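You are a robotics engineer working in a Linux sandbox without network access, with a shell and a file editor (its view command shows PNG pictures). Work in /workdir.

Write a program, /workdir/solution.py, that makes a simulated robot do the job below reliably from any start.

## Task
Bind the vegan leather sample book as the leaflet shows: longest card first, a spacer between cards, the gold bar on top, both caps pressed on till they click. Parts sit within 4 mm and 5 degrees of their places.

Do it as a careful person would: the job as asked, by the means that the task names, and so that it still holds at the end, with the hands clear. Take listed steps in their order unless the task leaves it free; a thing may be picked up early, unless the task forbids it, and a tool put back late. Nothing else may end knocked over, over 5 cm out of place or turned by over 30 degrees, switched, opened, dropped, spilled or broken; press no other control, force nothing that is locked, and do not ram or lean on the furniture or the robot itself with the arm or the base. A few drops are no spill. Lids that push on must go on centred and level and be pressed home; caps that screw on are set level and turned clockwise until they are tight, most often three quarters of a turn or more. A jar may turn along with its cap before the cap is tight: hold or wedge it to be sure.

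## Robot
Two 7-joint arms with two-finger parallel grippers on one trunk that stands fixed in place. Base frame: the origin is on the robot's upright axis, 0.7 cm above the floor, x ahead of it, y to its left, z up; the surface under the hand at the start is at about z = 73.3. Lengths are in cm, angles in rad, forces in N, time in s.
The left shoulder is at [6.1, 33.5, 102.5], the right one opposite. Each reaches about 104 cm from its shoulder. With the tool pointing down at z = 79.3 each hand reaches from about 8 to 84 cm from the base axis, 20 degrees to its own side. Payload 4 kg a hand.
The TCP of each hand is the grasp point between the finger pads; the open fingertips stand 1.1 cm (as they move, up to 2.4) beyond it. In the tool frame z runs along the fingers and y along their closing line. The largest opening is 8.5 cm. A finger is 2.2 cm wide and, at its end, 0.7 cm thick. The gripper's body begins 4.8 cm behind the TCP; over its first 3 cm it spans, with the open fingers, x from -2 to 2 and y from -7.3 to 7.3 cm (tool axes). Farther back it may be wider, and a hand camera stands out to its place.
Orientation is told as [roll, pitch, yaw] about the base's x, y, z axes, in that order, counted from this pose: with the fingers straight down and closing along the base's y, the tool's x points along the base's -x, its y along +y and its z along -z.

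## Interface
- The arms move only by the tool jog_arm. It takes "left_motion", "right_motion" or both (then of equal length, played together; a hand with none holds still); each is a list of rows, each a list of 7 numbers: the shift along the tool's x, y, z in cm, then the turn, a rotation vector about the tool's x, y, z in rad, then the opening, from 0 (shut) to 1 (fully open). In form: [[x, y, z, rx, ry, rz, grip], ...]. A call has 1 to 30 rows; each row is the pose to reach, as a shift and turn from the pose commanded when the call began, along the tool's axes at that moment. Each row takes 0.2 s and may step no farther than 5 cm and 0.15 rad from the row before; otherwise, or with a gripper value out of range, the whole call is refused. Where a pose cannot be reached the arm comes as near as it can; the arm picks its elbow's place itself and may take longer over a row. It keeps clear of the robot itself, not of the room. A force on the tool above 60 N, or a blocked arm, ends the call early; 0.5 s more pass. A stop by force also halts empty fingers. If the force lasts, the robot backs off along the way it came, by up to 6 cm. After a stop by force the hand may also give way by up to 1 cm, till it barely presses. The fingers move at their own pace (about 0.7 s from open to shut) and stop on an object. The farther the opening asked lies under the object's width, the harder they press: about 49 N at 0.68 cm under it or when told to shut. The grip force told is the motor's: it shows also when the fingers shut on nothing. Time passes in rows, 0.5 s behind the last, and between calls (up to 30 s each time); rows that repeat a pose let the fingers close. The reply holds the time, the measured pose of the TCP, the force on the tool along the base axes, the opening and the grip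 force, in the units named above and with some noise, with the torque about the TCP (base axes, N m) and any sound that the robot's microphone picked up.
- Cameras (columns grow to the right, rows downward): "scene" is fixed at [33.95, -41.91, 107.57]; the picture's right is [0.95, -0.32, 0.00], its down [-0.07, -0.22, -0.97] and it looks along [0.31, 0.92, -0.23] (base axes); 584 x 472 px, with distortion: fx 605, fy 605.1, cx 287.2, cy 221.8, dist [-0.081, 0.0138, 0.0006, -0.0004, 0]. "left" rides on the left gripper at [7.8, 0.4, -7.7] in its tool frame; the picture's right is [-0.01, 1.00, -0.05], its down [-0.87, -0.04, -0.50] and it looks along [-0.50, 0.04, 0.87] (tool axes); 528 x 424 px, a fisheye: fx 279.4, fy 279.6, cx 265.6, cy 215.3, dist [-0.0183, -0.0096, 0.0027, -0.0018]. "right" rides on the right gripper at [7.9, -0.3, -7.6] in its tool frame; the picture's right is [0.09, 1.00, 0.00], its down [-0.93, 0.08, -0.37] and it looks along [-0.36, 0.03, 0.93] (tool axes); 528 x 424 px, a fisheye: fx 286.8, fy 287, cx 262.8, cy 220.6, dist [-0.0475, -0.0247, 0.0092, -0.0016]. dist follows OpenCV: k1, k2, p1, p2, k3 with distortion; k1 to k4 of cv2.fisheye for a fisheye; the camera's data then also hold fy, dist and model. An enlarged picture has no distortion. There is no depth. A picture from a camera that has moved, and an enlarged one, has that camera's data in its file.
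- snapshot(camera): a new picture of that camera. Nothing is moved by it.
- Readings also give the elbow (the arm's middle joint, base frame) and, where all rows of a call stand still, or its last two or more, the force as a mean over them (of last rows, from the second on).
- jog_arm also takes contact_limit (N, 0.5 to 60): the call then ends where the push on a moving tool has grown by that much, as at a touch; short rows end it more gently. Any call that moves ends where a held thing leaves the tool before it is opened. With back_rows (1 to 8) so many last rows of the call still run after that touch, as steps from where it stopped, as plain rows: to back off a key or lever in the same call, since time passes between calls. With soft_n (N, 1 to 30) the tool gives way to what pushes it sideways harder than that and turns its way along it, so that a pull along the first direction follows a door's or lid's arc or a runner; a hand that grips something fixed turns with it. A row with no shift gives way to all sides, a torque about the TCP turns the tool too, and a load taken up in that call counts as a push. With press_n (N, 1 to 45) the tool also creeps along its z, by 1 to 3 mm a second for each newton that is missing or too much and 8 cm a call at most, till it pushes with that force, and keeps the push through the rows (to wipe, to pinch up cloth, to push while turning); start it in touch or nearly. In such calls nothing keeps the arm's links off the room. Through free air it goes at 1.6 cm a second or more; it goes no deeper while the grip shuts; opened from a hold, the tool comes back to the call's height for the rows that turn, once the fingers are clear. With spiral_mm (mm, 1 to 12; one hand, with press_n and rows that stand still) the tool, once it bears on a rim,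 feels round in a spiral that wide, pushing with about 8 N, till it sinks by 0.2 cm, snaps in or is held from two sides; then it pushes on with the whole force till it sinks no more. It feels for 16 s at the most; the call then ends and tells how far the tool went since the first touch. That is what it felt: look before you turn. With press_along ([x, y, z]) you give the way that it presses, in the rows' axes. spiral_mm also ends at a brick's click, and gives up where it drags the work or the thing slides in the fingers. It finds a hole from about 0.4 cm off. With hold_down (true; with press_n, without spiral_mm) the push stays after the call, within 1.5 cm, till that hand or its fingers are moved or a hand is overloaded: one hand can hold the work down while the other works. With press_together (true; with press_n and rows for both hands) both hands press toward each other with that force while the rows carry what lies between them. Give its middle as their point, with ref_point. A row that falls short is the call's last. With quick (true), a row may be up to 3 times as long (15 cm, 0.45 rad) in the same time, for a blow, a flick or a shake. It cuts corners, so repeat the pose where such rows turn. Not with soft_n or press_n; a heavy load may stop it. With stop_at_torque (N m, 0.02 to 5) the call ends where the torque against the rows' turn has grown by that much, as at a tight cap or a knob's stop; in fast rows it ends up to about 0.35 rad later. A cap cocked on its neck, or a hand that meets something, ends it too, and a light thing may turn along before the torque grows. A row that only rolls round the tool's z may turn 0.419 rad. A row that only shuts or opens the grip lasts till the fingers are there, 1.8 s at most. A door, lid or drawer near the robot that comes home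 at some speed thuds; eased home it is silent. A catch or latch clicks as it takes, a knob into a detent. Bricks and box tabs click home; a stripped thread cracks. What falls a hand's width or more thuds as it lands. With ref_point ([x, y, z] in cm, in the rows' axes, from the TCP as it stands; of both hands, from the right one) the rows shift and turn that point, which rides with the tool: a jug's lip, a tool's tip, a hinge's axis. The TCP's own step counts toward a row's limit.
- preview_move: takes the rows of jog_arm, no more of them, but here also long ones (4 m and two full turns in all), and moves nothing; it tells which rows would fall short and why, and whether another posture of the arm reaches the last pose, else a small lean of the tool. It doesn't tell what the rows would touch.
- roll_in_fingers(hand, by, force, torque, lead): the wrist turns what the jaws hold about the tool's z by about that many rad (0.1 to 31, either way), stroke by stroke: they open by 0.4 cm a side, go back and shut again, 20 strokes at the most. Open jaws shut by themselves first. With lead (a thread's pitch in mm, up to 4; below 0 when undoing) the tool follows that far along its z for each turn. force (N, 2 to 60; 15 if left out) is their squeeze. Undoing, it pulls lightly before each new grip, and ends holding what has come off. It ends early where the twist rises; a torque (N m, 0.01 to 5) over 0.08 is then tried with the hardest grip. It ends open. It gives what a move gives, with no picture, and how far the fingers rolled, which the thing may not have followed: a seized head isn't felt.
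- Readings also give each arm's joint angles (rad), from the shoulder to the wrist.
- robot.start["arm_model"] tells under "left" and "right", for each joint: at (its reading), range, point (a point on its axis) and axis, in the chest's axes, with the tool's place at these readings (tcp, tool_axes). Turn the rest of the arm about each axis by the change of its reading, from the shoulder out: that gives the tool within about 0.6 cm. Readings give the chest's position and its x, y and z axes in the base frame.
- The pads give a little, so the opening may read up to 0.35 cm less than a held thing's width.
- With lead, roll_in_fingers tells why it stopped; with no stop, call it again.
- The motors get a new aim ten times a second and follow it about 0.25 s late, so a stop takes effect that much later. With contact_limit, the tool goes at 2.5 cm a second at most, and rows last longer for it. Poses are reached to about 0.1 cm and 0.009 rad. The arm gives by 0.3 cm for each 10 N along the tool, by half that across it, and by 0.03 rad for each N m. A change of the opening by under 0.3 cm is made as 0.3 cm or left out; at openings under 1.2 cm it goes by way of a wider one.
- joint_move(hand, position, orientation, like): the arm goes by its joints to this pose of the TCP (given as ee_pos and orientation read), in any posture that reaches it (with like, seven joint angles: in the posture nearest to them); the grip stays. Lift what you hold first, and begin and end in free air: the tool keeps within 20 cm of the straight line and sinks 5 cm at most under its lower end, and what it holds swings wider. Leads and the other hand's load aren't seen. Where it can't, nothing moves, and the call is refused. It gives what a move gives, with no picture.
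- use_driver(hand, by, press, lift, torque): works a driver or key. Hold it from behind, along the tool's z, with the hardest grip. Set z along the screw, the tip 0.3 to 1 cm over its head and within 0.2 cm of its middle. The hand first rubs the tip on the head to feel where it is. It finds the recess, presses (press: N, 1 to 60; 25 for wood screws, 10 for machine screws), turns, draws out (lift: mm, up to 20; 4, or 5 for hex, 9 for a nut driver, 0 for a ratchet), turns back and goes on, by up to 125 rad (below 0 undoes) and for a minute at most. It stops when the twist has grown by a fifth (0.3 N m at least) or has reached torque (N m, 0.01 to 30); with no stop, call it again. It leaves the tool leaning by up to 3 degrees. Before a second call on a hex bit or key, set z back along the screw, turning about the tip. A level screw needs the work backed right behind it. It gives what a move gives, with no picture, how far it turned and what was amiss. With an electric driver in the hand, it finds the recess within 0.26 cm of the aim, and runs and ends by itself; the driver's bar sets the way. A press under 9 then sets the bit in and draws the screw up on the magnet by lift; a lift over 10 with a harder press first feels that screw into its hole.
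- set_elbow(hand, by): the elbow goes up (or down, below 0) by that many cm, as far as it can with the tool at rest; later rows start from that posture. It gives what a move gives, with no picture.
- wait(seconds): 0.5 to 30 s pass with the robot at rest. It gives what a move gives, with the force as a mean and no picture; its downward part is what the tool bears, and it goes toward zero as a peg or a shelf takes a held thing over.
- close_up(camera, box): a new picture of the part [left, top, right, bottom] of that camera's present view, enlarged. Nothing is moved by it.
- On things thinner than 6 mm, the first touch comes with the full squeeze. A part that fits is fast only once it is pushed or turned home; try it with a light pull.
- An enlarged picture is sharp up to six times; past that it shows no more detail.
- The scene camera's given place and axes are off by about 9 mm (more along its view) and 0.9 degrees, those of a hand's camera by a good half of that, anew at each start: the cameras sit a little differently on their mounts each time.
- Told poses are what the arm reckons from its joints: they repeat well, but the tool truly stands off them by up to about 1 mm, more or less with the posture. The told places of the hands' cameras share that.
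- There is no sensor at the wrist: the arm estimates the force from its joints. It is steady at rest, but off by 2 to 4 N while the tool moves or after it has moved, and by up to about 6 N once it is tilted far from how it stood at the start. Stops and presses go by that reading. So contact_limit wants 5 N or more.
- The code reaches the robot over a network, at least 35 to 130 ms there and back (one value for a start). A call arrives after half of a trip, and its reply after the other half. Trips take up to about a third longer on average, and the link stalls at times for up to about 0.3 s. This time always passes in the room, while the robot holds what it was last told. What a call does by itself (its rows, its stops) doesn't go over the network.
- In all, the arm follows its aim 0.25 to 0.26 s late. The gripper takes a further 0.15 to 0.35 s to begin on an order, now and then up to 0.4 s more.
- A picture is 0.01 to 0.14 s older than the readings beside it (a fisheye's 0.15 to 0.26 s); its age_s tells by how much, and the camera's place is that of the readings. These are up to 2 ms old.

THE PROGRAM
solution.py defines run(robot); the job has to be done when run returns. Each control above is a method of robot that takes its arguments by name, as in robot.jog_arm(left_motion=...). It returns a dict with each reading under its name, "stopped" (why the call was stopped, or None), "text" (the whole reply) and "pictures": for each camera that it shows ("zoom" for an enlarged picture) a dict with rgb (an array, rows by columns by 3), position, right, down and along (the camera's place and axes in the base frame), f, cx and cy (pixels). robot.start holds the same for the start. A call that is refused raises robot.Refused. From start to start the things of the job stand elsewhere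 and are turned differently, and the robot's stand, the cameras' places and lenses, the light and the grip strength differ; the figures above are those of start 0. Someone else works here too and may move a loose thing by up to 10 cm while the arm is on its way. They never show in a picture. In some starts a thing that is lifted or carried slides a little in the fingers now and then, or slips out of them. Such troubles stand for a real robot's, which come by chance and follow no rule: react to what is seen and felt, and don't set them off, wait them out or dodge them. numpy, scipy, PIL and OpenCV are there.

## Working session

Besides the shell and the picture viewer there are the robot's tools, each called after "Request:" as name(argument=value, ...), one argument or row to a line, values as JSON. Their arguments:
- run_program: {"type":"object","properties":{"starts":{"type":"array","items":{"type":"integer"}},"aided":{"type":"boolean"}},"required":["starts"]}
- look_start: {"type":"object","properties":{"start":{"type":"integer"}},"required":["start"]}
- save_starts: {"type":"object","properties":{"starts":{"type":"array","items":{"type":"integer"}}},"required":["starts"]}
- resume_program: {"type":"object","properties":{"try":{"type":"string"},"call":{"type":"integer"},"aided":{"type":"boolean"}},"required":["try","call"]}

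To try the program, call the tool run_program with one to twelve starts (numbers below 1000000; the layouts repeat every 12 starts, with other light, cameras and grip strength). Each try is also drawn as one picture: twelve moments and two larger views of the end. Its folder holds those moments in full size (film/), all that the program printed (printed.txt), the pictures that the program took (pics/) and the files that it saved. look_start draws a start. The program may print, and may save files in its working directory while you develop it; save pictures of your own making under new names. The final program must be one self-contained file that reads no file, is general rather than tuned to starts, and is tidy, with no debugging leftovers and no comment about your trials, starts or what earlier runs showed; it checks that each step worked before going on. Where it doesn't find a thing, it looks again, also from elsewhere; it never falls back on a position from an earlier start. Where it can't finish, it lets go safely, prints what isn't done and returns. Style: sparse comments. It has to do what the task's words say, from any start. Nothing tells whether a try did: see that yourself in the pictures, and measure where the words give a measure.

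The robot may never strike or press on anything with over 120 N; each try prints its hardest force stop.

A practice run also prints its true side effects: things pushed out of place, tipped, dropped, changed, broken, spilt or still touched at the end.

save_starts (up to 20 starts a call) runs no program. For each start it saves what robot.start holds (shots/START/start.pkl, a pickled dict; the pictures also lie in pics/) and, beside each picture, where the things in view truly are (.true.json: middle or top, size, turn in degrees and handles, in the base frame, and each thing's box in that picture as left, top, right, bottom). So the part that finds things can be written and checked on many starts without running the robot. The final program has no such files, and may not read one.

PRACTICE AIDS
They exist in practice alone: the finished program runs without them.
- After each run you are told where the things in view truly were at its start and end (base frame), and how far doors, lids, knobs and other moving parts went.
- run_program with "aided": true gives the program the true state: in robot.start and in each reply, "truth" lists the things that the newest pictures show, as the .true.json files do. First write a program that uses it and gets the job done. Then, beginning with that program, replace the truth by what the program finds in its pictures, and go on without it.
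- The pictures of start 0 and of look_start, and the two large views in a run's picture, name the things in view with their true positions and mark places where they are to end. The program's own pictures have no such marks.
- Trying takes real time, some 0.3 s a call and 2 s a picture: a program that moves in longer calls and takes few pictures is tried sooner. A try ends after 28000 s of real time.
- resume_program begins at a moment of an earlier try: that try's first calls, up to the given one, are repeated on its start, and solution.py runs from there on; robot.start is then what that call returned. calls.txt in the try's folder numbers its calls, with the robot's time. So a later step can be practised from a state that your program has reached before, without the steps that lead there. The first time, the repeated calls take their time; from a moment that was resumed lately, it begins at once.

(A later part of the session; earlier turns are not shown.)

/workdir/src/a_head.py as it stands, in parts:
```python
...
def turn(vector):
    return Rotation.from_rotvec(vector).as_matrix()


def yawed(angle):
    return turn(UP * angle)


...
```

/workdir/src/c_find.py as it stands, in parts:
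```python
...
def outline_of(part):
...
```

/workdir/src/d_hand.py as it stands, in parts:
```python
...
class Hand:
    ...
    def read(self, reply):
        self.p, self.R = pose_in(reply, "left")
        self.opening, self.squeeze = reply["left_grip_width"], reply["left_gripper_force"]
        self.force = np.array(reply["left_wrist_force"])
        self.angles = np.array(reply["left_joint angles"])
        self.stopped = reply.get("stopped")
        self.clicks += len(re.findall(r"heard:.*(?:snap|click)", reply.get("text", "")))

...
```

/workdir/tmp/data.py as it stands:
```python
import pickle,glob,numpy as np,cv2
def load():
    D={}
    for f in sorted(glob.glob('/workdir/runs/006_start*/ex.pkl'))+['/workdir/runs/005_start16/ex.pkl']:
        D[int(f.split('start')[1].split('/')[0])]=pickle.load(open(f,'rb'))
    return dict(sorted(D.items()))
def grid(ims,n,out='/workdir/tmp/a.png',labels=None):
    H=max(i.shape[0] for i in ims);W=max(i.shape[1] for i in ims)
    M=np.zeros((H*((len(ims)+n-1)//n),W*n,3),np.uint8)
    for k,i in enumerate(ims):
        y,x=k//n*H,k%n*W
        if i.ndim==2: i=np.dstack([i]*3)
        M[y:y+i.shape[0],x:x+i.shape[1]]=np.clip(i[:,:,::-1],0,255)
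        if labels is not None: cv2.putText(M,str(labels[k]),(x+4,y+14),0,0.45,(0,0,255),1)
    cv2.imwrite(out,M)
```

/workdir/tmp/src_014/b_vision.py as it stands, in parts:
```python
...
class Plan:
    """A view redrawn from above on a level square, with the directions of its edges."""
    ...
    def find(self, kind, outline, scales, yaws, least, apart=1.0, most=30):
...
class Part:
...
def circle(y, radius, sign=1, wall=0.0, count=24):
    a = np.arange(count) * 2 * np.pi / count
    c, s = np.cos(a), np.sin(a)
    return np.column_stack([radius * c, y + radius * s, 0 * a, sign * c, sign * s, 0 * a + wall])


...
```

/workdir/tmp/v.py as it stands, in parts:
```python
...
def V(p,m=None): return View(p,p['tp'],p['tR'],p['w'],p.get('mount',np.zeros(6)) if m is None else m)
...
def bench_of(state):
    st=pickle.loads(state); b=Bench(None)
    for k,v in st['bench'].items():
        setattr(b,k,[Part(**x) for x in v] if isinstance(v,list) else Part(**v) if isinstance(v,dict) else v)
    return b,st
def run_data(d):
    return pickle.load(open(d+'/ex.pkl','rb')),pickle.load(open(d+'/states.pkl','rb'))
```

```bash
cd /workdir && cat src/g_job.py src/z_debug.py
```

```text
# ---------------------------------------------------------------- the job

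class Binder:
    def __init__(self, robot):
        self.robot = robot
        self.hand = Hand(robot)
        self.bench = Bench(self.hand)
        self.held = None  # in the tool's frame
        self.taken_at = self.card_opening = None

    def get_ready(self):
        p, R = pose_in(self.robot.start, "right")
        way = R.T @ ([24, -18, max(p[2], 106)] - p)
        shares = np.linspace(0, 1, int(norm(way) / 4) + 2)[1:]
        self.robot.jog_arm(right_motion=[[*map(float, way * share), 0, 0, 0, 1] for share in shares])
        self.hand.travel(np.array([55.0, 45, 110]), leaning(0, 0.26), splits=0)
        self.bench.get_acquainted()
        self.card_opening = WIDTH * self.bench.scale - 0.06
        self.bring_within_reach()

    def go_up(self):
        self.hand.rise(self.bench.aloft(self.hand.p)[2])

    def bring_within_reach(self):
        """Slides the base nearer with the fingertips if it lies too far off to work at."""
        hand, bench = self.hand, self.bench
        bearing = hand.arm.bearing(bench.posts.p)
        inward, R = yawed(bearing) @ [-1, 0, 0], leaning(bearing, LEAN)
        way = next((way for way in (0, 2.5, 3.5, 4.5, 7, 10) if bench.lean_for((way - 0.7) * inward)), 0)
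        log("DRAW" if way else "draw", way)
        if way:
            top = bench.on_posts(bench.bound[-1], bench.bound[:-1]) if bench.bound else None
            spot = top.at([-2.6, 0, 0]) if top else bench.posts.at([POST_INSET - BASE_LENGTH / 2, 0, -POST_HEIGHT])
            hand.asked = 0 if top else 5
            p = spot - R @ heel(hand.asked)
            hand.travel(bench.aloft(p), R)
            hand.set_opening(hand.asked)
            hand.jog(p + UP)
            hand.lower(p - 0.5 * UP, 0.2)
            p[2] = hand.p[2]
            hand.jog(*hand.loaded(p, R, 9), step=0.3)
            hand.jog(*hand.loaded(p + way * inward, R, 9), step=0.25, rest=2)
            self.go_up()
            about = replace(bench.posts, p=bench.posts.p + way * inward)
            if not bench.measure_posts(about):
                bench.find_base(bench.searches(spot))
        bench.lean = bench.lean_for(-0.7 * inward) or bench.lean_for(0 * inward)
        log("lean", bench.lean)
        if not bench.lean:
            raise Trouble("the posts are out of reach")

    # Taking a part

    def hover(self, kind, rank):
        """Goes above a loose part of this kind; gives the part as seen from there, and the view."""
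        hand, bench = self.hand, self.bench
        searches = None
        for _ in range(12):
            wanted = [part for part in bench.parts
                      if (part.kind, part.rank) == (kind, rank) and best_grasp(bench, [part])]
            if not wanted:
                searches = searches or bench.searches(hand.p)
                views = next(searches, None)
                if views is None:
                    break
                bench.take_stock(views)
                continue
            surest = max(part.quality for part in wanted)
            grasp = best_grasp(bench, [part for part in wanted if part.quality > surest - 0.12])
            hand.travel(bench.aloft(grasp.p), grasp.R)
            view = hand.look(footprint(grasp.part).mean(0), 10)
            seen = bench.parts_in(view, grasp.part.p, 14)
            log("seen", *seen)
            bench.forget(grasp.part.p)
            bench.remember(seen)
            for part in seen:
                if (part.kind, part.rank) == (kind, rank) and norm((part.p - grasp.part.p)[:2]) < 1.4:
                    return part, view
            log("NOT THERE", grasp.part)
        raise Trouble("it was not found")

    def pinch(self):
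        """Shuts just till the pads bear, so that a card stays flat."""
        hand, opening, too_loose = self.hand, self.card_opening, False
        for _ in range(7):
            hand.set_opening(opening)
            hand.settle()
            if hand.squeeze > 2.2 and (hand.squeeze < 3.8 or too_loose):
                self.card_opening = opening
                return
            too_loose = hand.squeeze <= 2.2
            opening += -0.03 if too_loose else 0.03
            hand.set_opening(opening + 0.45)

    def pick(self, kind, rank):
        hand, bench = self.hand, self.bench
        part, view = self.hover(kind, rank)
        grasp = best_grasp(bench, [replace(part, R=yawed(part.yaw))])
        if not grasp:
            raise Trouble("it is out of reach")
        if norm(twist(grasp.R @ hand.R.T)) > 0.2:
            hand.travel(bench.aloft(grasp.p), grasp.R)
        hand.asked = grasp.opening
        hand.jog(grasp.p + 2.2 * UP, grasp.R, rest=2, contact_limit=10)
        close = hand.look(grasp.part.at([-1, 0, 0]), 4.5)
        if kind == "cap":
            part = fit([close], grasp.part, RIM, grow=0.05)
        else:
            part = fit([view, close], grasp.part, outline_of(part), rise=0.5, tilt=0.02)
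        log("close", part)
        if part.quality < 0.65:
            raise Trouble("it did not stay where it was seen")
        shift = yawed(0 if kind == "cap" else part.yaw - grasp.part.yaw)
        p = part.p + shift @ (grasp.p - grasp.part.p)
        log("grasp", grasp.merit, grasp.opening)
        hand.jog(p + 1.8 * UP, shift @ grasp.R)
        short = hand.lower(p, 0.3)
        if short > 0.45:
            raise Trouble("the fingers met something")
        if kind == "card":
            self.pinch()
        else:
            hand.set_opening(0 if kind == "cap" else width_of(part) - 0.3)
        if not hand.holds() or abs(hand.opening - width_of(part)) > 0.3:
            raise Trouble("the fingers missed it")
        bench.forget(part.p)
        self.taken_at = hand.p, hand.R
        self.take_as_held(replace(part, scale=bench.scale))
        self.held.p[1] = 0
        self.go_up()
        self.check_grip()

    # The part in the hand

    def take_as_held(self, part):
        self.held = replace(part, p=self.hand.R.T @ (part.p - self.hand.p), R=self.hand.R.T @ part.R)

    def held_now(self):
        return replace(self.held, p=self.hand.p + self.hand.R @ self.held.p, R=self.hand.R @ self.held.R)

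    def check_grip(self):
        if not self.hand.holds():
            raise Trouble("it slipped out of the fingers")

    def see_held(self, view):
        due = self.held_now()
        outline, is_cap = outline_of(due), due.kind == "cap"
        leeway = dict(grow=0.05) if is_cap else dict(rise=0.4, tilt=0.05)
        part = fit([view], due, outline, **leeway)
        if part.quality < 0.85:
            scales, yaws = due.scale * np.array([0.96, 1, 1.04]), due.yaw + np.radians([-5, 0, 5])
            roughs = Plan(view, due.p, width_of(due) / 2 + 1.5, 14).find(
                due.kind, RIM if is_cap else strip_outline(0), scales, yaws, 0.3, 0.4, 3)
            others = [fit([view], replace(due, p=rough.p), outline, **leeway) for rough in roughs]
            part = max([part, *others], key=lambda p: p.quality)
        log("held", due, part)
        return replace(part, R=due.R, scale=due.scale) if is_cap else part

    def tool_for(self, p):
        """The tool's pose that has the held part at p, square to the posts."""
        R = self.bench.posts.R @ self.held.R.T
        return p - R @ self.held.p, R

    def line_up(self, spot):
        """Sees the held part and the posts in one picture, then holds it just over this spot."""
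        hand, bench = self.hand, self.bench
        back = max(((hand.lens_p - self.held.p) @ self.held.R)[0] + 3.5, 3.0)
        over = spot + (THICK[self.held.kind] + 0.3) * UP
        for attempt in range(4):
            if attempt == 2:
                bench.find_base(bench.searches(bench.posts.at([-6, 0, 0])))
            gap = back + 2.5 * (attempt % 2)
            p, R = self.tool_for(bench.posts.at(over - [gap, 0, 0]))
            if not hand.reaches(bench.aloft(p), R):
                continue
            hand.travel(bench.aloft(p), R)
            self.check_grip()
            view = hand.look(bench.posts.at([-gap / 2 - 0.5, 0, 0]), gap / 2 + 2.8)
            tips = find_tips(view, bench.posts, 0.8)
            if tips:
                break
        else:
            raise Trouble("the posts were not seen")
        log("posts now", tips)
        bench.posts = tips
        part = self.see_held(view)
        if part.quality > 0.45:
            self.take_as_held(part)
        hand.jog(*self.tool_for(tips.at(over)))
        self.check_grip()

    def has_slid(self, view, by):
        part = self.see_held(view)
        moves = part.at(HOLES) - self.held_now().at(HOLES)
        return part.quality < 0.45 or abs(moves[:, :2]).max() > by or abs(moves[:, 2]).max() > 0.4

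    # Binding

    def thread(self):
        hand, bench = self.hand, self.bench
        for attempt in range(5):
            self.go_up()
            self.line_up(np.zeros(3))
            if attempt < 2 and self.has_slid(hand.look(bench.posts.p, 3.5), 0.13):
                log("AGAIN over")
                continue
            short = hand.lower(hand.aim_p - 1.15 * UP, 0.2)
            self.check_grip()
            view = hand.look(bench.posts.p, 3.5)
            if short < 0.3 and not self.has_slid(view, 0.25) and find_tips(view, bench.posts, 0.3):
                break
            log("AGAIN entry", short)
        else:
            raise Trouble("it would not go onto the posts")
        seat = bench.on_posts(self.held, bench.bound)
        floor = seat.p[2] - THICK[seat.kind] * bench.scale
        way = min(self.held_now().p[2] - seat.p[2], (hand.p + hand.R @ heel(hand.opening))[2] - floor) - 0.05
        p = hand.aim_p - way * UP
        for _ in range(2):
            if hand.lower(p, 0.4) < 0.3 or not hand.holds():
                break
            log("AGAIN lower")
            hand.jog(np.append(p[:2], hand.p[2] + 0.4), step=0.2)
        self.let_go()

    def let_go(self):
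        self.hand.set_opening(self.hand.opening + (0.9 if self.hand.opening > 3 else 0.6))
        self.held = None
        self.go_up()

    def put_back(self):
        """Empties the hand without dropping anything."""
        hand = self.hand
        if self.held and hand.holds():
            p, R = self.taken_at
            self.go_up()
            hand.travel(self.bench.aloft(p), R)
            hand.lower(p, 0.5)
        self.let_go()

    def lies_on_top(self, part):
        hand, bench = self.hand, self.bench
        due = bench.on_posts(part, bench.bound)
        for back in (0, 7):
            if back:
                bearing = hand.arm.bearing(due.p)
                hand.travel(bench.aloft(due.p + yawed(bearing) @ [-back, 3, 0]), leaning(bearing, LEAN))
            view = hand.look(due.p, 5)
            seen = fit([view], due, outline_of(due), rise=0.1, tilt=0.02)
            kind = bench.kind_by(view.colour(due, np.linspace(-0.7, 0.7, 8), np.linspace(-2.5, 2.5, 24)))
            log("placed", due, seen, kind)
            if kind == part.kind and seen.quality > 0.45 and norm((seen.p - due.p)[:2]) < 0.4:
                return True
            log("AGAIN top")
        return False

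    def add(self, kind, rank):
        self.pick(kind, rank)
        part = self.held
        self.thread()
        if not self.lies_on_top(part):
            raise Trouble("it does not lie on the stack")
        self.bench.bound.append(part)

    def press_till_click(self, forces):
        hand, clicks = self.hand, self.hand.clicks
        hand.lower(hand.aim_p - 0.7 * UP, 0.15)
        for force in forces:
            if hand.clicks == clicks:
                hand.press(force)
                hand.settle()
        return hand.clicks > clicks

    def press_with_fingertips(self, hole):
        hand, bench = self.hand, self.bench
        R = leaning(bench.posts.yaw, bench.lean)
        bar = bench.on_posts(bench.bound[-1], bench.bound[:-1])
        p = bar.at(hole + [-0.1, 0, THICK["cap"] + CAP_DOME + 0.25]) - R @ heel(0)
        hand.jog(p + UP, R)
        hand.set_opening(0)
        hand.lower(p, 0.3)
        clicked = self.press_till_click((28, 38, 48))
        hand.jog(p + UP)
        return clicked

    def add_cap(self, hole):
        hand, bench = self.hand, self.bench
        self.pick("cap", -1)
        for _ in range(4):
            self.line_up(hole)
            if hand.lower(hand.aim_p - 0.8 * UP, 0.1) < 0.2:
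                break
            log("AGAIN cap")
            self.go_up()
        else:
            raise Trouble("it would not go onto its post")
        clicked = self.press_till_click((18, 27, 36, 44))
        log("clicked", clicked)
        self.let_go()
        if not clicked and not self.press_with_fingertips(hole):
            raise Trouble("it did not click")
        bench.capped += 1
        self.go_up()
        side(self, bench.posts.p, 4)

    def keep_trying(self, step, *arguments):
        for left in range(5, -1, -1):
            try:
                return step(*arguments)
            except Trouble as trouble:
                log("TROUBLE", trouble); side(self, None, 14)
                self.put_back()
                if not left:
                    raise
                self.bring_within_reach()

    def bind(self):
        for kind, rank in ORDER[len(self.bench.bound):]:
            log("=====", kind, len(self.bench.bound) // 2)
            self.keep_trying(self.add, kind, rank)
        for hole in HOLES[self.bench.capped:]:
            log("===== cap")
            self.keep_trying(self.add_cap, hole)

    def withdraw(self):
        hand = self.hand
        hand.jog(hand.p + yawed(hand.arm.bearing(hand.p)) @ [-20, 0, 12])

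    def what_is_left(self):
        steps = [f"card {rank + 1}" if kind == "card" else kind for kind, rank in ORDER[len(self.bench.bound):]]
        return steps + ["cap"] * (2 - self.bench.capped)


def run(robot):
    binder = Binder(robot)
    try:
        binder.get_ready()
        binder.bind()
        print("The book is bound and both caps have clicked.")
    except (Trouble, robot.Refused) as trouble:
        left = binder.what_is_left()
        print(f"Stopped at the {left[0]}: {trouble}. Not done: {', '.join(left)}.")
    binder.withdraw()


# ---- DEV ONLY
import pickle, traceback
np.set_printoptions(suppress=True, precision=3, linewidth=200)
LAST = 1
SHOTS = []
def _s(a):
    if isinstance(a, Part):
        t = np.degrees(twist(yawed(-a.yaw) @ a.R))
        return "<%s%s %s yaw %.1f tilt %.1f %.1f s%.3f q%.2f>" % (a.kind, a.rank if a.rank >= 0 else "", a.p.round(2), np.degrees(a.yaw), t[0], t[1], a.scale, a.quality)
    return "%.3f" % a if isinstance(a, float) else str(a)
def log(*a): print(*map(_s, a))
def side(b, at=None, half=5):
    c = b.robot.start["pictures"]["scene"]
    q = ((b.hand.p if at is None else at) - c["position"]) @ np.column_stack([c[k] for k in ("right", "down", "along")])
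    u = np.array([c["cx"], c["cy"]]) + c["f"] * q[:2] / q[2]; h = c["f"] * half / q[2]
    H, W = c["rgb"].shape[:2]
    box = np.clip([*(u - h), *(u + h)], 0, [W, H, W, H]).astype(int)
    if min(box[2:] - box[:2]) > 12: b.robot.close_up(camera="scene", box=box.tolist())
class Spy:
    def __init__(s, r): s.r, s.n, s.start, s.Refused = r, 0, r.start, r.Refused
    def __getattr__(s, name):
        def call(**k):
            s.n += 1
            try: r = getattr(s.r, name)(**k)
            except s.Refused as e:
                print("  #%d %s REFUSED %s" % (s.n, name, e)); raise
            if name != "close_up":
                odd = [l for l in r["text"].splitlines() if not l.startswith(("left_", "right_", "chest", "clock", "left joints", "right joints"))]
                print("  #%d %s" % (s.n, name), r["left_ee_pos"], "F", r["left_wrist_force"], "w", r["left_grip_width"], r["left_gripper_force"], "q", np.round(r["left_joint angles"], 1).tolist(), *odd)
            else: print("  #%d pic %s %d" % (s.n, k["camera"], len(SHOTS)), *__import__("re").findall(r"\d+_zoom", r["text"])[:1])
            return r
        return call
_View = View.__init__
def _init(self, picture, p, R, w, mount):
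    _View(self, picture, p, R, w, mount)
    SHOTS.append(dict(picture, tp=p, tR=R, w=w, mount=mount))
View.__init__ = _init
STATES = {}
_keep = Binder.keep_trying
def _keep2(b, step, *a):
    STATES[b.robot.n] = pickle.dumps(dict(step=(step.__name__, a), mount=b.hand.mount, asked=b.hand.asked, aim=(b.hand.aim_p, b.hand.aim_R), card=b.card_opening,
        bench={k: ([vars(p) for p in v] if isinstance(v, list) else vars(v) if isinstance(v, Part) else v) for k, v in vars(b.bench).items() if k != "hand"}))
    return _keep(b, step, *a)
Binder.keep_trying = _keep2
_run = run
def run(robot):
    try: _run(Spy(robot))
    except Exception: print(traceback.format_exc())
    STATES[-1] = pickle.dumps({k: v for k, v in robot.start.items() if k != "truth"})
    pickle.dump(STATES.pop(-1), open("start.pkl", "wb"))
    pickle.dump(SHOTS, open("ex.pkl", "wb")); pickle.dump(STATES, open("states.pkl", "wb")); print("cpu", __import__("time").process_time()); print(" " * 3000)
```

```bash
cd /workdir && ./build.sh && cat tmp/ev.py tmp/lg.sh tmp/mm.py tmp/ed.py tmp/v.py tmp/exp_head.py; ls runs | tail -20
```

```text
import sys,glob,re
for d in sorted(glob.glob('/workdir/runs/%s_start*'%sys.argv[1]),key=lambda d:int(d.split('start')[1])):
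    t=open(d+'/printed.txt').read();out=[];cur='';n=0
    for l in t.splitlines():
        m=re.match(r'  #(\d+)',l)
        if m: n=m.group(1)
        if l.startswith('====='): cur=l[6:].replace(' ','')
        elif l.startswith(('TROUBLE','NOT','AGAIN','Traceback','clicked','Stopped','The book','DRAW','DROP')) or 'Error' in l or 'Trouble:' in l or 'REFUSED' in l: out.append(f'[{cur}#{n} {l[:13] if l.startswith("clicked") else l[:50].strip()}]')
        elif 'stopped' in l: out.append(f'[{cur}#{n} STOP {l.split("stopped")[1].split(":")[-1][:24]}]')
        if 'heard' in l and m and 'snap' not in l: out.append(f'[#{n} {l[l.index("heard"):][:30]}]')
    s=' '.join(out)
    print(d.split('/')[-1],n,s[:900]+(' ...' if len(s)>900 else ''))
#!/bin/bash
# lg.sh run from to
awk -v a=$2 -v b=$3 '/^  #[0-9]/{n=substr($1,2)+0} n>=a && n<=b' /workdir/runs/$1/printed.txt | grep -v ' wait .*\]$\| wait .*far: [0-9]*$' | sed 's/q \[[^]]*\]//; s/stops so far: [0-9]*//; s/yaw //g; s/tilt //g; s/; the commanded pose.*//; s/(left hand)//; s/  */ /g' | cut -c1-${4:-170}
import sys,cv2,numpy as np,glob,re
# mm.py run ncols size [scene|left] call numbers/ranges...
run=sys.argv[1]; n=int(sys.argv[2]); S=int(sys.argv[3]);args=sys.argv[4:]
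cam=args.pop(0) if args[0] in('scene','left') else ''
files=sorted(glob.glob('/workdir/runs/%s/pics/*zoom.png'%run),key=lambda f:int(f.split('/')[-1].split('_')[0]))
calls=re.findall(r'#(\d+) pic (\w+)',open('/workdir/runs/%s/printed.txt'%run).read())
if len(files)!=len(calls): print('mismatch',len(files),len(calls));files=files[-len(calls):]
al={int(c):f for (c,k),f in zip(calls,files) if k.startswith(cam)}
fs=[]
for a in args:
    lo,hi=(a.split('-')*2)[:2]; fs+=[(k,al[k]) for k in sorted(al) if int(lo)<=k<=int(hi)]
fs=fs[:n*(1600//S)]
M=np.zeros((S*((len(fs)+n-1)//n),S*n,3),np.uint8)
for k,(c,f) in enumerate(fs):
    i=cv2.imread(f);s=S/max(i.shape[:2]);i=cv2.resize(i,None,fx=s,fy=s,interpolation=cv2.INTER_AREA)[:S,:S]
    y,x=k//n*S,k%n*S
    M[y:y+i.shape[0],x:x+i.shape[1]]=i
    cv2.putText(M,str(c),(x+5,y+16),0,0.5,(0,0,255),1)
cv2.imwrite('/workdir/tmp/a.png',M)
def sub(f,a,b,n=1):
    s=open('/workdir/src/'+f).read(); assert s.count(a)>=1,(f,a); open('/workdir/src/'+f,'w').write(s.replace(a,b) if n==0 else s.replace(a,b,n))
def between(f,a,b,new):
    s=open('/workdir/src/'+f).read(); i=s.index(a); j=len(s) if b is None else s.index(b,i+1); open('/workdir/src/'+f,'w').write(s[:i]+new+s[j:])
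import sys,time,pickle;sys.path.insert(0,'/workdir/tmp')
from data import *
import glob
for f in sorted(glob.glob('/workdir/src/[a-y]_*.py')): exec(compile(open(f).read(),f,'exec'))
np.set_printoptions(suppress=True,precision=3,linewidth=170)
def S(a):
    if isinstance(a, Part):
        t = np.degrees(twist(yawed(-a.yaw) @ a.R))
        return "<%s%s %s yaw %.1f tilt %.1f %.1f s%.3f q%.2f>" % (a.kind, a.rank if a.rank >= 0 else "", a.p.round(2), np.degrees(a.yaw), t[0], t[1], a.scale, a.quality)
    return "%.3f" % a if isinstance(a, float) else str(a)
def say(*a): print(*map(S,a))
def log(*a): pass
def V(p,m=None): return View(p,p['tp'],p['tR'],p['w'],p.get('mount',np.zeros(6)) if m is None else m)
def draw(v,items,up=1):
    im=v.image.copy();im[v.clear==0]*=np.array([0.6,1.3,0.6]);im=np.clip(im,0,255).astype(np.uint8)
    im=cv2.resize(im,None,fx=up,fy=up,interpolation=cv2.INTER_CUBIC if up>1 else cv2.INTER_AREA)
    for part,o,txt in items:
        for u in (v.project(part.at(o[:,:3]))+0.5)*up-0.5:
            if 0<=u[0]<im.shape[1]-1 and 0<=u[1]<im.shape[0]-1: im[int(round(u[1])),int(round(u[0]))]=(255,0,255)
        u=v.project(part.p)*up;cv2.putText(im,txt,(int(u[0])-20,int(u[1])),0,0.4,(0,255,0),1)
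    return im
def bench_of(state):
    st=pickle.loads(state); b=Bench(None)
    for k,v in st['bench'].items():
        setattr(b,k,[Part(**x) for x in v] if isinstance(v,list) else Part(**v) if isinstance(v,dict) else v)
    return b,st
def run_data(d):
    return pickle.load(open(d+'/ex.pkl','rb')),pickle.load(open(d+'/states.pkl','rb'))
import numpy as np
from scipy.spatial.transform import Rotation
np.set_printoptions(suppress=True, precision=3, linewidth=200)
FD=np.diag([-1.,1,-1]);UP=np.array([0,0,1.])
def pose(r): return np.array(r["left_ee_pos"],float), Rotation.from_euler("xyz",r["left_orientation"]).as_matrix()@FD
tw=lambda R:Rotation.from_matrix(R).as_rotvec()
tn=lambda v:Rotation.from_rotvec(v).as_matrix()
class H:
    def __init__(s,robot):
        s.robot=robot; s.p0,s.R0=pose(robot.start); s.ap,s.aR=s.p0.copy(),s.R0.copy(); s.p,s.R=s.p0,s.R0; s.g=0
    def go(s,q,S=None,n=1,rest=0,g=None,say=True,**k):
        S=s.aR if S is None else S
        if g is not None: s.g=g/8.5
        way=np.concatenate([s.aR.T@(q-s.ap),tw(s.aR.T@S)])
        r=s.robot.jog_arm(left_motion=[[*map(float,way*min(1,t/n)),s.g] for t in range(1,n+rest+1)],**k)
        s.ap,s.aR=q,S; s.p,s.R=pose(r); s.r=r
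        odd=[l for l in r["text"].splitlines() if not l.startswith(("left","right","chest","clock"))]
        if say or odd: print("aim",s.ap-s.p0,"at",s.p-s.p0,tw(s.R@s.R0.T),r["left_wrist_force"],r["left_grip_width"],r["left_gripper_force"],odd)
        if r["stopped"]: s.ap,s.aR=s.p,s.R
        return r
    def press(s,N=9):
        p0,R0=s.ap.copy(),s.aR.copy()
        for k in range(N):
            r=s.go(s.ap-0.5*UP+(p0-s.p)*[1,1,0]+np.array([-0.12,0,0])*(k>0),tn(0.7*tw(R0@s.R.T))@s.aR)
            if r["stopped"] or "snap" in r["text"]: break
        s.go(p0,R0,n=3)
013_start0
014_start36
014_start38
014_start39
014_start43
014_start44
014_start46
015_start36
016_start36
017_start36
018_start36
019_start52
019_start53
019_start54
019_start55
019_start56
019_start57
019_start59
019_start60
020_start56
```

```bash
cd /workdir && python3 tmp/ev.py 019 | cut -c1-220 | head -80
```

```text
019_start52 559 [cap#525 STOP  the force on the tool c] [cap#527 clicked True] [cap#553 STOP  the force on the tool c] [cap#555 clicked True] [cap#558 The book is bound and both caps have clicked.]
019_start53 948 [bar7#488 AGAIN over] [cap#525 clicked True] [cap#590 STOP  the held thing left the] [cap#698 TROUBLE it slipped out of the fingers] [cap#736 NOT THERE <cap [86.82 40.26 74.75] yaw 4.8 tilt 0.] [cap#749 T
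019_start54 565 [cap#535 clicked True] [cap#561 clicked True] [cap#564 The book is bound and both caps have clicked.]
019_start55 583 [cap#505 STOP  the force on the tool c] [cap#513 clicked False] [cap#548 TROUBLE the posts were not seen] [cap#554 DRAW 2.500] [cap#582 Stopped at the cap: the posts are out of reach. No]
019_start56 647 [card3#232 STOP  the held thing left the] [card3#234 STOP  the held thing left the] [card3#235 TROUBLE it slipped out of the fingers] [card3#252 STOP  the held thing left the] [card3#258 STOP  the held th
019_start57 615 [bar7#490 AGAIN entry -0.034] [bar7#500 AGAIN entry -0.017] [bar7#508 AGAIN entry -0.053] [bar7#516 AGAIN entry -0.017] [bar7#524 AGAIN entry -0.030] [bar7#524 TROUBLE it would not go onto the posts] [cap
019_start59 582 [bar7#513 AGAIN over] [cap#544 STOP  the force on the tool c] [cap#550 clicked True] [cap#572 STOP  the force on the tool c] [cap#578 clicked True] [cap#581 The book is bound and both caps have clicked.]
019_start60 622 [bar7#522 STOP  the held thing left the] [bar7#522 TROUBLE it slipped out of the fingers] [cap#564 TROUBLE it did not stay where it was seen] [cap#587 clicked True] [cap#594 NOT THERE <cap [75.73 44.25 74
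```

View /workdir/start0/pics/000_scene.png

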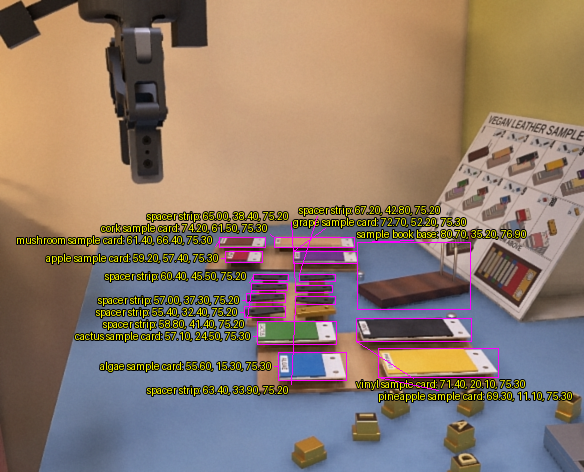

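```bash
cd /workdir && python3 - <<'E'
import re,glob
for d in sorted(glob.glob('runs/019_start*')):
    t=open(d+'/printed.txt').read()
    sc=re.search(r'cal \[.*?\] ([\d.]+)',t).group(1)
    print(d, 'W',round(5.6*float(sc),3))
    for blk in t.split('===== ')[1:]:
        if not blk.startswith('card'): continue
        for g in blk.split('\ngrasp ')[1:]:
            ls=re.findall(r'#\d+ (\w+) .*? w ([\d.]+) ([\d.]+)',g)[2:]
            out=[]
            for n,w,f in ls:
                out.append(('~' if n=='wait' else '')+w+'/'+f)
                if n=='joint_move': break
            print('   ',blk[:6],' '.join(out)[:200])
E
```

```text
runs/019_start52 W 5.93
    card 0 5.92/0.1 ~5.92/0.0 6.33/0.1 5.92/5.5 ~5.92/5.5 5.92/5.4 5.92/5.6
    card 1 5.92/4.7 ~5.92/4.6 6.33/0.0 5.92/1.3 ~5.92/0.5 6.33/0.1 5.88/4.1 ~5.88/4.6 5.88/4.1 5.88/4.0
    card 2 5.92/4.7 ~5.92/5.3 6.33/0.1 5.92/1.0 ~5.92/0.9 6.33/0.0 5.92/6.0 ~5.92/6.5 5.92/5.5 5.92/5.9
    card 3 5.88/3.1 ~5.88/3.0 5.88/2.9 5.88/2.9
    card 4 5.88/3.2 ~5.88/3.8 6.4/0.1 5.92/2.4 ~5.92/2.2 6.33/0.1 5.88/3.6 ~5.88/3.8 5.88/3.1 5.88/3.2
    card 5 5.88/3.1 ~5.88/3.4 5.88/4.0 5.88/3.5
    card 6 5.88/3.3 ~5.88/3.9 6.29/0.1 5.92/1.7 ~5.92/1.8 6.33/0.0 5.88/3.4 ~5.88/3.7 5.88/3.0 5.88/3.7
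    card 7 5.88/2.6 ~5.88/2.2 6.29/0.0 5.88/6.3 ~5.88/6.5 5.88/6.5 5.88/6.1
runs/019_start53 W 5.874
    card 0 5.92/3.9 ~5.92/3.3 5.92/3.4 5.92/3.4
    card 1 5.92/3.1 ~5.92/3.4 5.92/3.4 5.92/3.4
    card 2 5.92/3.6 ~5.92/3.5 5.92/3.7 5.92/3.9
    card 3 5.92/3.2 ~5.92/3.4 5.92/3.5 5.92/3.9
    card 4 5.92/3.6 ~5.92/3.4 5.92/3.7 5.92/3.6
    card 5 5.92/3.9 ~5.92/3.3 5.92/3.5 5.92/3.9
    card 6 5.92/3.1 ~5.92/3.8 6.28/0.0 5.92/0.4 ~5.92/0.6 6.32/0.2 5.88/3.4 ~5.88/3.3 5.88/3.4 5.88/3.5
    card 7 5.92/3.3 ~5.92/3.7 5.92/3.6 5.92/3.7
runs/019_start54 W 5.421
    card 0 5.4/3.3 ~5.4/3.5 5.4/3.5 5.4/3.5
    card 1 5.4/0.1 ~5.4/0.1 5.8/0.1 5.4/4.4 ~5.4/4.7 5.4/4.4 5.4/4.1
    card 2 5.4/4.2 ~5.4/3.7 5.4/4.3 5.4/4.4
    card 3 5.36/3.6 ~5.36/3.0 5.36/3.1 5.36/3.5
    card 4 5.36/2.6 ~5.36/3.4 5.36/2.9 5.36/3.5
    card 5 5.4/4.5 ~5.4/4.1 5.88/0.1 5.4/1.0 ~5.4/0.6 5.8/0.1 5.4/0.2 ~5.4/0.5 5.8/0.1 5.36/4.1 ~5.36/3.7 5.36/4.3 5.36/3.7
    card 6 5.4/4.9 ~5.4/4.4 5.76/0.1 5.4/1.2 ~5.4/1.7 5.8/0.1 5.36/4.3 ~5.36/4.5 5.36/4.1 5.36/4.0
    card 7 5.4/4.3 ~5.4/3.9 5.76/0.0 5.4/0.5 ~5.4/1.2 5.8/0.1 5.4/5.5 ~5.4/5.7 5.4/5.4 5.4/5.3
runs/019_start55 W 5.404
    card 0 5.39/2.8 ~5.39/2.9 5.39/3.2 5.39/3.0
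    card 1 5.39/2.4 ~5.39/2.9 5.39/2.7 5.39/3.0
    card 2 5.45/2.1 ~5.45/2.7 5.45/3.0 5.45/2.9
    card 3 5.39/2.2 ~5.39/2.3 5.39/2.3 5.39/2.8
    card 4 5.45/2.9 ~5.45/2.9 5.45/2.7 5.45/2.8
    card 5 5.39/2.6 ~5.39/2.1 5.8/0.1 5.39/3.4 ~5.39/3.3 5.39/3.3 5.39/3.0
    card 6 5.39/2.7 ~5.39/2.8 5.39/3.2 5.39/2.3
    card 7 5.39/2.6 ~5.39/2.4 5.39/2.2 5.39/2.5
runs/019_start56 W 5.376
    card 0 5.35/1.2 ~5.35/1.0 5.76/0.1 5.35/3.0 ~5.35/2.7 5.35/2.8 5.35/3.4
    card 1 5.35/2.3 ~5.35/2.1 5.76/0.1 5.35/2.9 ~5.35/2.8 5.35/3.3 5.35/3.7
    card 2 5.35/2.7 ~5.35/2.4 5.35/2.4 5.35/2.2
    card 3 5.35/2.3 ~5.35/2.1 5.64/0.1 5.35/5.0 ~5.35/2.8 5.23/0.1 5.23/0.1 6.12/0.1 6.12/0.1
    card 3 5.35/0.0 ~5.35/0.0 5.69/0.0 5.33/16.4 ~5.35/4.5 4.61/8.2 5.21/0.1
    card 3 5.45/0.1 ~5.35/17.5 5.69/0.1 5.33/31.7 ~5.33/1.5 5.71/0.0 4.44/3.6 ~5.21/9.6 5.4/0.1 5.35/0.1 6.29/0.0 6.29/0.0
    card 3 5.4/4.0 ~5.4/4.9 5.69/0.0 5.4/3.9 ~5.35/4.1 5.76/0.1 5.35/3.1 ~5.35/3.6 5.35/3.3 5.35/3.8
    card 4 5.35/2.3 ~5.35/2.6 5.35/2.3 5.35/2.4
    card 5 5.35/1.9 ~5.35/2.3 5.35/2.3 5.35/1.8
    card 6 5.35/2.6 ~5.35/2.4 5.35/2.7 5.35/2.6
    card 7 5.35/2.6 ~5.35/2.2 5.64/0.1 5.35/9.1 ~5.28/31.0 5.21/0.1 5.21/0.0 6.07/0.0 6.07/0.1
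    card 7 5.35/4.1 ~5.35/4.5 5.71/0.0 5.35/3.4 ~5.35/3.3 5.35/3.1 5.35/3.5
runs/019_start57 W 5.354
    card 0 5.37/1.2 ~5.37/1.3 5.76/0.1 5.37/3.0 ~5.37/3.2 5.37/3.5 5.37/3.2
    card 1 5.37/2.9 ~5.37/2.5 5.37/2.5 5.37/2.6
    card 2 5.37/2.5 ~5.37/2.7 5.37/2.6 5.37/2.3
    card 3 5.37/2.9 ~5.37/2.6 5.37/2.5 5.37/2.5
    card 4 5.37/2.5 ~5.37/2.7 5.37/2.8 5.37/2.5
    card 5 5.37/2.3 ~5.37/2.4 5.37/2.2 5.37/2.2
    card 6 5.37/2.3 ~5.37/2.1 5.67/0.0 5.31/17.0 ~5.31/37.4 5.31/37.1 5.31/37.5
    card 7 5.31/16.8 ~5.31/17.9 5.67/0.1 5.37/2.1 ~5.37/2.6 5.37/2.7 5.37/2.2
runs/019_start59 W 5.219
    card 0 5.25/7.2 ~5.25/6.1 5.73/0.1 5.25/1.9 ~5.25/2.4 5.25/2.0 5.25/2.0
    card 1 5.25/0.1 ~5.25/0.1 5.63/0.1 5.25/5.1 ~5.25/5.4 5.25/5.5 5.25/5.1
    card 2 5.25/6.1 ~5.25/6.4 5.73/0.2 5.25/2.0 ~5.25/2.0 5.63/0.0 5.2/5.5 ~5.2/5.3 5.2/5.4 5.2/5.5
    card 3 5.2/3.4 ~5.2/3.5 5.2/3.2 5.2/3.7
    card 4 5.2/3.3 ~5.2/3.2 5.2/3.1 5.2/2.9
    card 5 5.2/4.0 ~5.2/4.4 5.68/0.1 5.25/3.0 ~5.25/3.3 5.25/3.4 5.25/2.9
    card 6 5.25/0.3 ~5.25/0.0 5.63/0.1 5.2/3.6 ~5.2/3.9 5.2/4.3 5.2/3.6
    card 7 5.25/5.4 ~5.2/5.4 5.73/0.0 5.25/1.8 ~5.25/1.6 5.63/0.0 5.25/6.7 ~5.25/6.7 5.2/5.8 5.2/4.6
runs/019_start60 W 5.505
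    card 0 5.51/5.3 ~5.51/5.0 6.01/0.0 5.51/1.2 ~5.51/1.6 5.93/0.5 5.51/0.1 ~5.51/0.4 5.93/0.2 5.49/5.9 ~5.49/5.9 5.49/6.0 5.49/6.0
    card 1 5.49/4.3 ~5.49/4.0 5.95/0.1 5.51/3.4 ~5.51/3.9 5.88/0.0 5.51/0.6 ~5.51/1.0 5.93/0.1 5.51/0.1 ~5.51/0.2 5.93/0.0 5.49/4.3 ~5.49/4.0 5.49/4.6 5.49/3.9
    card 2 5.49/5.8 ~5.49/5.2 5.88/0.2 5.51/2.9 ~5.51/3.2 5.51/3.5 5.51/3.2
    card 3 5.49/3.7 ~5.49/3.5 5.49/3.9 5.49/3.7
    card 4 5.51/0.3 ~5.51/0.2 5.93/0.1 5.43/3.9 ~5.43/4.3 5.43/3.6 5.43/4.3
    card 5 5.43/4.2 ~5.43/4.0 5.95/0.0 5.51/4.0 ~5.51/4.7 6.01/0.1 5.51/0.8 ~5.51/1.3 5.88/0.1 5.51/0.9 ~5.51/0.5 5.93/0.1 5.43/3.9 ~5.43/3.9 5.43/4.9 5.43/3.7
    card 6 5.49/3.8 ~5.49/4.4 5.95/0.1 5.51/3.3 ~5.51/3.8 5.93/0.1 5.51/1.0 ~5.51/0.5 5.93/0.1 5.51/0.3 ~5.51/0.5 5.93/0.1 5.49/4.5 ~5.49/4.4 5.49/4.9 5.43/4.2
    card 7 5.49/4.1 ~5.49/3.4 5.49/3.9 5.49/3.4
```

```bash
cd /workdir && cut -c1-160 runs/020_start56/printed.txt | head -70
```

```text
5.46 5.88/0.1 5.47/0.1 5.47/0.0 5.47/0.1 5.47/0.0
5.43 5.81/0.0 5.47/0.1 5.47/0.1 5.47/0.0 5.47/0.1
5.4 5.81/0.1 5.40/0.0 5.40/0.0 5.40/0.1 5.40/0.0
5.38 5.81/0.1 5.40/0.1 5.40/0.0 5.40/0.2 5.40/0.0
5.36 5.69/0.0 5.40/0.0 5.40/0.0 5.40/0.1 5.40/0.2
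5.34 5.69/0.1 5.40/0.2 5.40/0.2 5.40/0.1 5.40/0.1
5.32 5.69/0.2 5.40/0.0 5.40/0.0 5.40/0.1 5.40/0.1
5.3 5.69/0.0 5.35/2.3 5.35/2.1 5.35/2.3 5.35/1.7
5.28 5.64/0.1 5.35/3.4 5.35/3.0 5.35/3.2 5.35/3.4
5.26 5.64/0.0 5.35/3.3 5.35/3.4 5.35/3.4 5.35/3.6
5.24 5.64/0.1 5.35/3.0 5.35/2.8 5.35/2.8 5.35/3.1
5.22 5.64/0.1 5.35/4.8 5.33/1.7 5.33/1.8 5.33/2.2
```

```bash
cd /workdir && cat > tmp/t1.py <<'E'
from v import *
import re
ims=[]
for d in sorted(glob.glob('/workdir/runs/019_start*')):
    shots,states=run_data(d); t=open(d+'/printed.txt').read()
    n=max(states); b,st=bench_of(states[n])
    tail=t[t.rindex('===== cap'):]
    pics=re.findall(r'#(\d+) pic left (\d+).*\ntips',tail)
    for c,k in pics[:7]:
        v=V(shots[int(k)])
        about=replace(b.posts,p=b.posts.at(HOLES[1]))
        T=circle(0,POST_TIP)
        f=Plan(v,about.p,1.5,40).find('tip',T,[about.scale],[0],0.3,0.15,3)
        print(d[-2:],c,[((x.p-about.p)[:2].round(2).tolist(),round(x.quality,2)) for x in f])
E
cd tmp && python3 t1.py; grep -h "cap" /workdir/runs/019_start54/*.txt | tail -8 | cut -c1-200; ls /workdir/runs/019_start54
```

```text
52 550 [([-0.03, 0.0], 0.97), ([0.35, 1.3], 0.47), ([-0.33, -0.02], 0.37)]
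53 546 [([-0.05, 0.0], 0.96), ([-0.17, 1.2], 0.45), ([-0.28, -0.23], 0.42)]
53 549 [([-0.03, 0.05], 0.94), ([-0.88, 1.17], 0.48), ([-0.47, -0.17], 0.4)]
53 558 []
53 561 []
53 564 []
53 567 []
53 570 []
54 556 [([0.0, -0.05], 0.99), ([-0.3, -0.2], 0.45), ([-0.22, 1.02], 0.45)]
55 545 [([-0.03, -0.02], 0.96), ([-0.4, -0.17], 0.42), ([-0.15, -0.27], 0.37)]
55 548 [([-0.05, -0.02], 0.96), ([-0.3, 0.23], 0.46), ([-0.4, 0.1], 0.35)]
55 564 [([-0.35, -0.4], 0.42), ([-0.47, -0.2], 0.41), ([-0.38, -0.08], 0.38)]
55 567 [([-0.3, 0.2], 0.48), ([-0.47, 0.3], 0.37)]
55 570 [([-0.03, -0.05], 0.86), ([-0.35, 0.02], 0.53), ([-0.67, 0.0], 0.43)]
55 579 [([0.03, -0.02], 0.96), ([-0.05, -0.27], 0.41), ([-0.28, -0.15], 0.34)]
55 582 [([0.0, -0.02], 0.96), ([-0.22, 0.23], 0.45), ([-0.3, 0.05], 0.35)]
56 636 [([0.0, -0.02], 0.96), ([-0.08, 0.35], 0.39), ([0.75, 0.98], 0.34)]
57 606 [([-0.03, 0.0], 0.98), ([0.4, 1.12], 0.45), ([-0.33, -0.05], 0.44)]
59 569 [([-0.03, 0.02], 0.96), ([-0.97, 1.0], 0.43), ([-0.3, 0.12], 0.41)]
60 613 [([0.0, 0.0], 0.98), ([0.08, 1.17], 0.44), ([-0.28, -0.17], 0.39)]
close <cap [76.36 50.04 74.99] yaw -1.8 tilt -0.0 0.0 s0.969 q1.00>
held <cap [75.91 39.57 82.95] yaw 15.7 tilt -0.0 0.0 s0.968 q1.00> <cap [75.92 39.64 82.95] yaw 9.7 tilt -0.0 0.0 s0.971 q0.94>
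===== cap
paper <cap [70.51 33.68 74.99] yaw -2.5 tilt 0.0 -0.0 s0.968 q0.93> 0.152
seen <cap [70.51 33.68 74.99] yaw -2.5 tilt 0.0 -0.0 s0.968 q0.93>
close <cap [70.49 33.67 74.99] yaw 90.1 tilt -0.0 -0.0 s0.969 q1.00>
held <cap [75.12 42.72 83.8 ] yaw 15.7 tilt 0.1 -0.1 s0.968 q1.00> <cap [75.03 42.75 83.8 ] yaw 15.5 tilt 0.1 -0.1 s0.969 q0.84>
The book is bound and both caps have clicked.
calls.txt
ex.pkl
film
film.png
pics
printed.txt
solution.py
start.pkl
states.pkl
```

```bash
cd /workdir && cp -r src tmp/src_019 && cat > tmp/t2.py <<'E'
from v import *
import re
for d in sorted(glob.glob('/workdir/runs/019_start*')):
    shots,states=run_data(d); t=open(d+'/printed.txt').read()
    for m in list(re.finditer(r'#(\d+) pic left (\d+).*\n(?:tips.*\n)?(?:posts now.*\n)?held <bar \[(.*?)\] yaw (\S+) tilt (\S+) (\S+) s(\S+) ',t))[:4]:
        v=V(shots[int(m[2])])
        due=Part('bar',np.array(m[3].split(),float),yawed(np.radians(float(m[4])))@turn(np.radians([float(m[5]),float(m[6]),0])),float(m[7]))
        out=[]
        for rise,tilt in((0.4,0.05),(0.1,0.02),(0.03,0.01),(0,0)):
            p=fit([v],due,outline_of(due),rise=rise,tilt=tilt)
            out.append('%s %.2f'%((v.tool_R.T@(p.p-v.tool_p)).round(2),p.quality))
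        print(d[-2:],m[1],*out)
E
cd tmp && python3 t2.py; python3 mm.py 019_start57 4 400 left 478-492
```

```text
52 498 [-0.14  0.01  0.99] 0.96 [-0.23  0.01  1.08] 0.94 [-0.3   0.01  1.14] 0.90 [-0.3   0.01  1.14] 0.87
52 501 [-0.24  0.02  1.07] 0.96 [-0.22  0.02  1.05] 0.97 [-0.16  0.02  0.99] 0.92 [-0.15  0.02  0.98] 0.88
52 504 [-0.08  0.01  1.02] 0.89 [-0.1   0.01  1.05] 0.90 [-0.08  0.01  1.03] 0.89 [-0.08  0.01  1.03] 0.87
53 485 [-0.47  0.06  1.27] 0.79 [-0.36  0.06  1.16] 0.76 [-0.32  0.06  1.13] 0.73 [-0.32  0.06  1.12] 0.72
53 488 [-0.46  0.08  1.24] 0.87 [-0.6   0.09  1.35] 0.81 [-0.64  0.08  1.39] 0.77 [-0.64  0.08  1.4 ] 0.77
53 492 [-0.43  0.07  1.3 ] 0.81 [-0.6   0.06  1.44] 0.82 [-0.59  0.06  1.43] 0.83 [-0.59  0.06  1.43] 0.83
53 495 [-0.42  0.1   1.26] 0.90 [-0.46  0.1   1.29] 0.88 [-0.47  0.1   1.3 ] 0.88 [-0.47  0.1   1.3 ] 0.88
54 503 [-0.51 -0.06  1.53] 0.89 [-0.41 -0.06  1.41] 0.92 [-0.33 -0.06  1.33] 0.75 [-0.32 -0.05  1.32] 0.74
54 506 [-0.52 -0.08  1.52] 0.83 [-0.55 -0.07  1.54] 0.81 [-0.53 -0.07  1.53] 0.81 [-0.53 -0.07  1.52] 0.81
54 509 [-0.54  0.07  1.56] 0.78 [-0.54 -0.08  1.56] 0.83 [-0.53 -0.08  1.54] 0.81 [-0.52 -0.08  1.53] 0.82
55 476 [-0.32 -0.01  1.08] 0.92 [-0.37 -0.    1.13] 0.93 [-0.41 -0.01  1.18] 0.93 [-0.41 -0.02  1.18] 0.93
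55 479 [-0.41 -0.05  1.18] 0.96 [-0.37 -0.05  1.15] 0.92 [-0.3  -0.06  1.1 ] 0.91 [-0.3  -0.06  1.09] 0.89
55 482 [-0.4  -0.06  1.14] 0.95 [-0.41 -0.05  1.17] 0.90 [-0.31 -0.05  1.09] 0.87 [-0.31 -0.05  1.09] 0.89
56 585 [-0.19 -0.01  1.06] 0.94 [-0.3  -0.02  1.16] 0.96 [-0.4  -0.05  1.23] 0.94 [-0.41 -0.02  1.24] 0.92
56 588 [-0.26  0.    1.11] 0.95 [-0.22  0.01  1.07] 0.95 [-0.21  0.01  1.06] 0.97 [-0.22  0.    1.06] 0.96
56 591 [-0.34  0.    1.16] 0.93 [-0.24 -0.    1.06] 0.94 [-0.24 -0.02  1.05] 0.97 [-0.24 -0.02  1.05] 0.95
57 484 [-0.19 -0.03  1.21] 0.91 [-0.23 -0.03  1.27] 0.88 [-0.26 -0.03  1.3 ] 0.84 [-0.27 -0.03  1.31] 0.88
57 487 [-0.38 -0.04  1.4 ] 0.79 [-0.25 -0.04  1.27] 0.89 [-0.2  -0.04  1.21] 0.88 [-0.19 -0.04  1.21] 0.86
57 490 [-0.49 -0.02  1.55] 0.84 [-0.19 -0.03  1.25] 0.83 [-0.17 -0.04  1.22] 0.89 [-0.17 -0.04  1.22] 0.88
57 494 [-0.15 -0.08  1.19] 0.87 [-0.16 -0.08  1.2 ] 0.86 [-0.17 -0.08  1.22] 0.89 [-0.17 -0.08  1.22] 0.87
59 510 [-0.48 -0.04  1.57] 0.87 [-0.36 -0.03  1.46] 0.89 [-0.28 -0.    1.4 ] 0.79 [-0.28 -0.    1.4 ] 0.79
59 513 [-0.43 -0.03  1.53] 0.79 [-0.47 -0.03  1.57] 0.87 [-0.49 -0.04  1.59] 0.86 [-0.49 -0.04  1.59] 0.85
59 517 [-0.15  0.01  1.3 ] 0.85 [-0.45 -0.02  1.56] 0.78 [-0.49 -0.02  1.59] 0.82 [-0.49 -0.02  1.59] 0.84
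59 520 [-0.37 -0.04  1.48] 0.88 [-0.19 -0.    1.32] 0.85 [-0.17 -0.    1.3 ] 0.82 [-0.17 -0.    1.3 ] 0.78
60 547 [-1.04 -0.02  2.29] 0.90 [-0.99 -0.01  2.22] 0.88 [-0.91 -0.01  2.16] 0.75 [-0.91 -0.01  2.15] 0.78
60 550 [-0.99 -0.    2.3 ] 0.76 [-1.03 -0.01  2.33] 0.65 [-1.01 -0.02  2.31] 0.70 [-1.01 -0.02  2.31] 0.72
60 553 [-1.04 -0.02  2.32] 0.85 [-1.05 -0.02  2.33] 0.62 [-1.03 -0.02  2.3 ] 0.66 [-1.02 -0.02  2.3 ] 0.66
```

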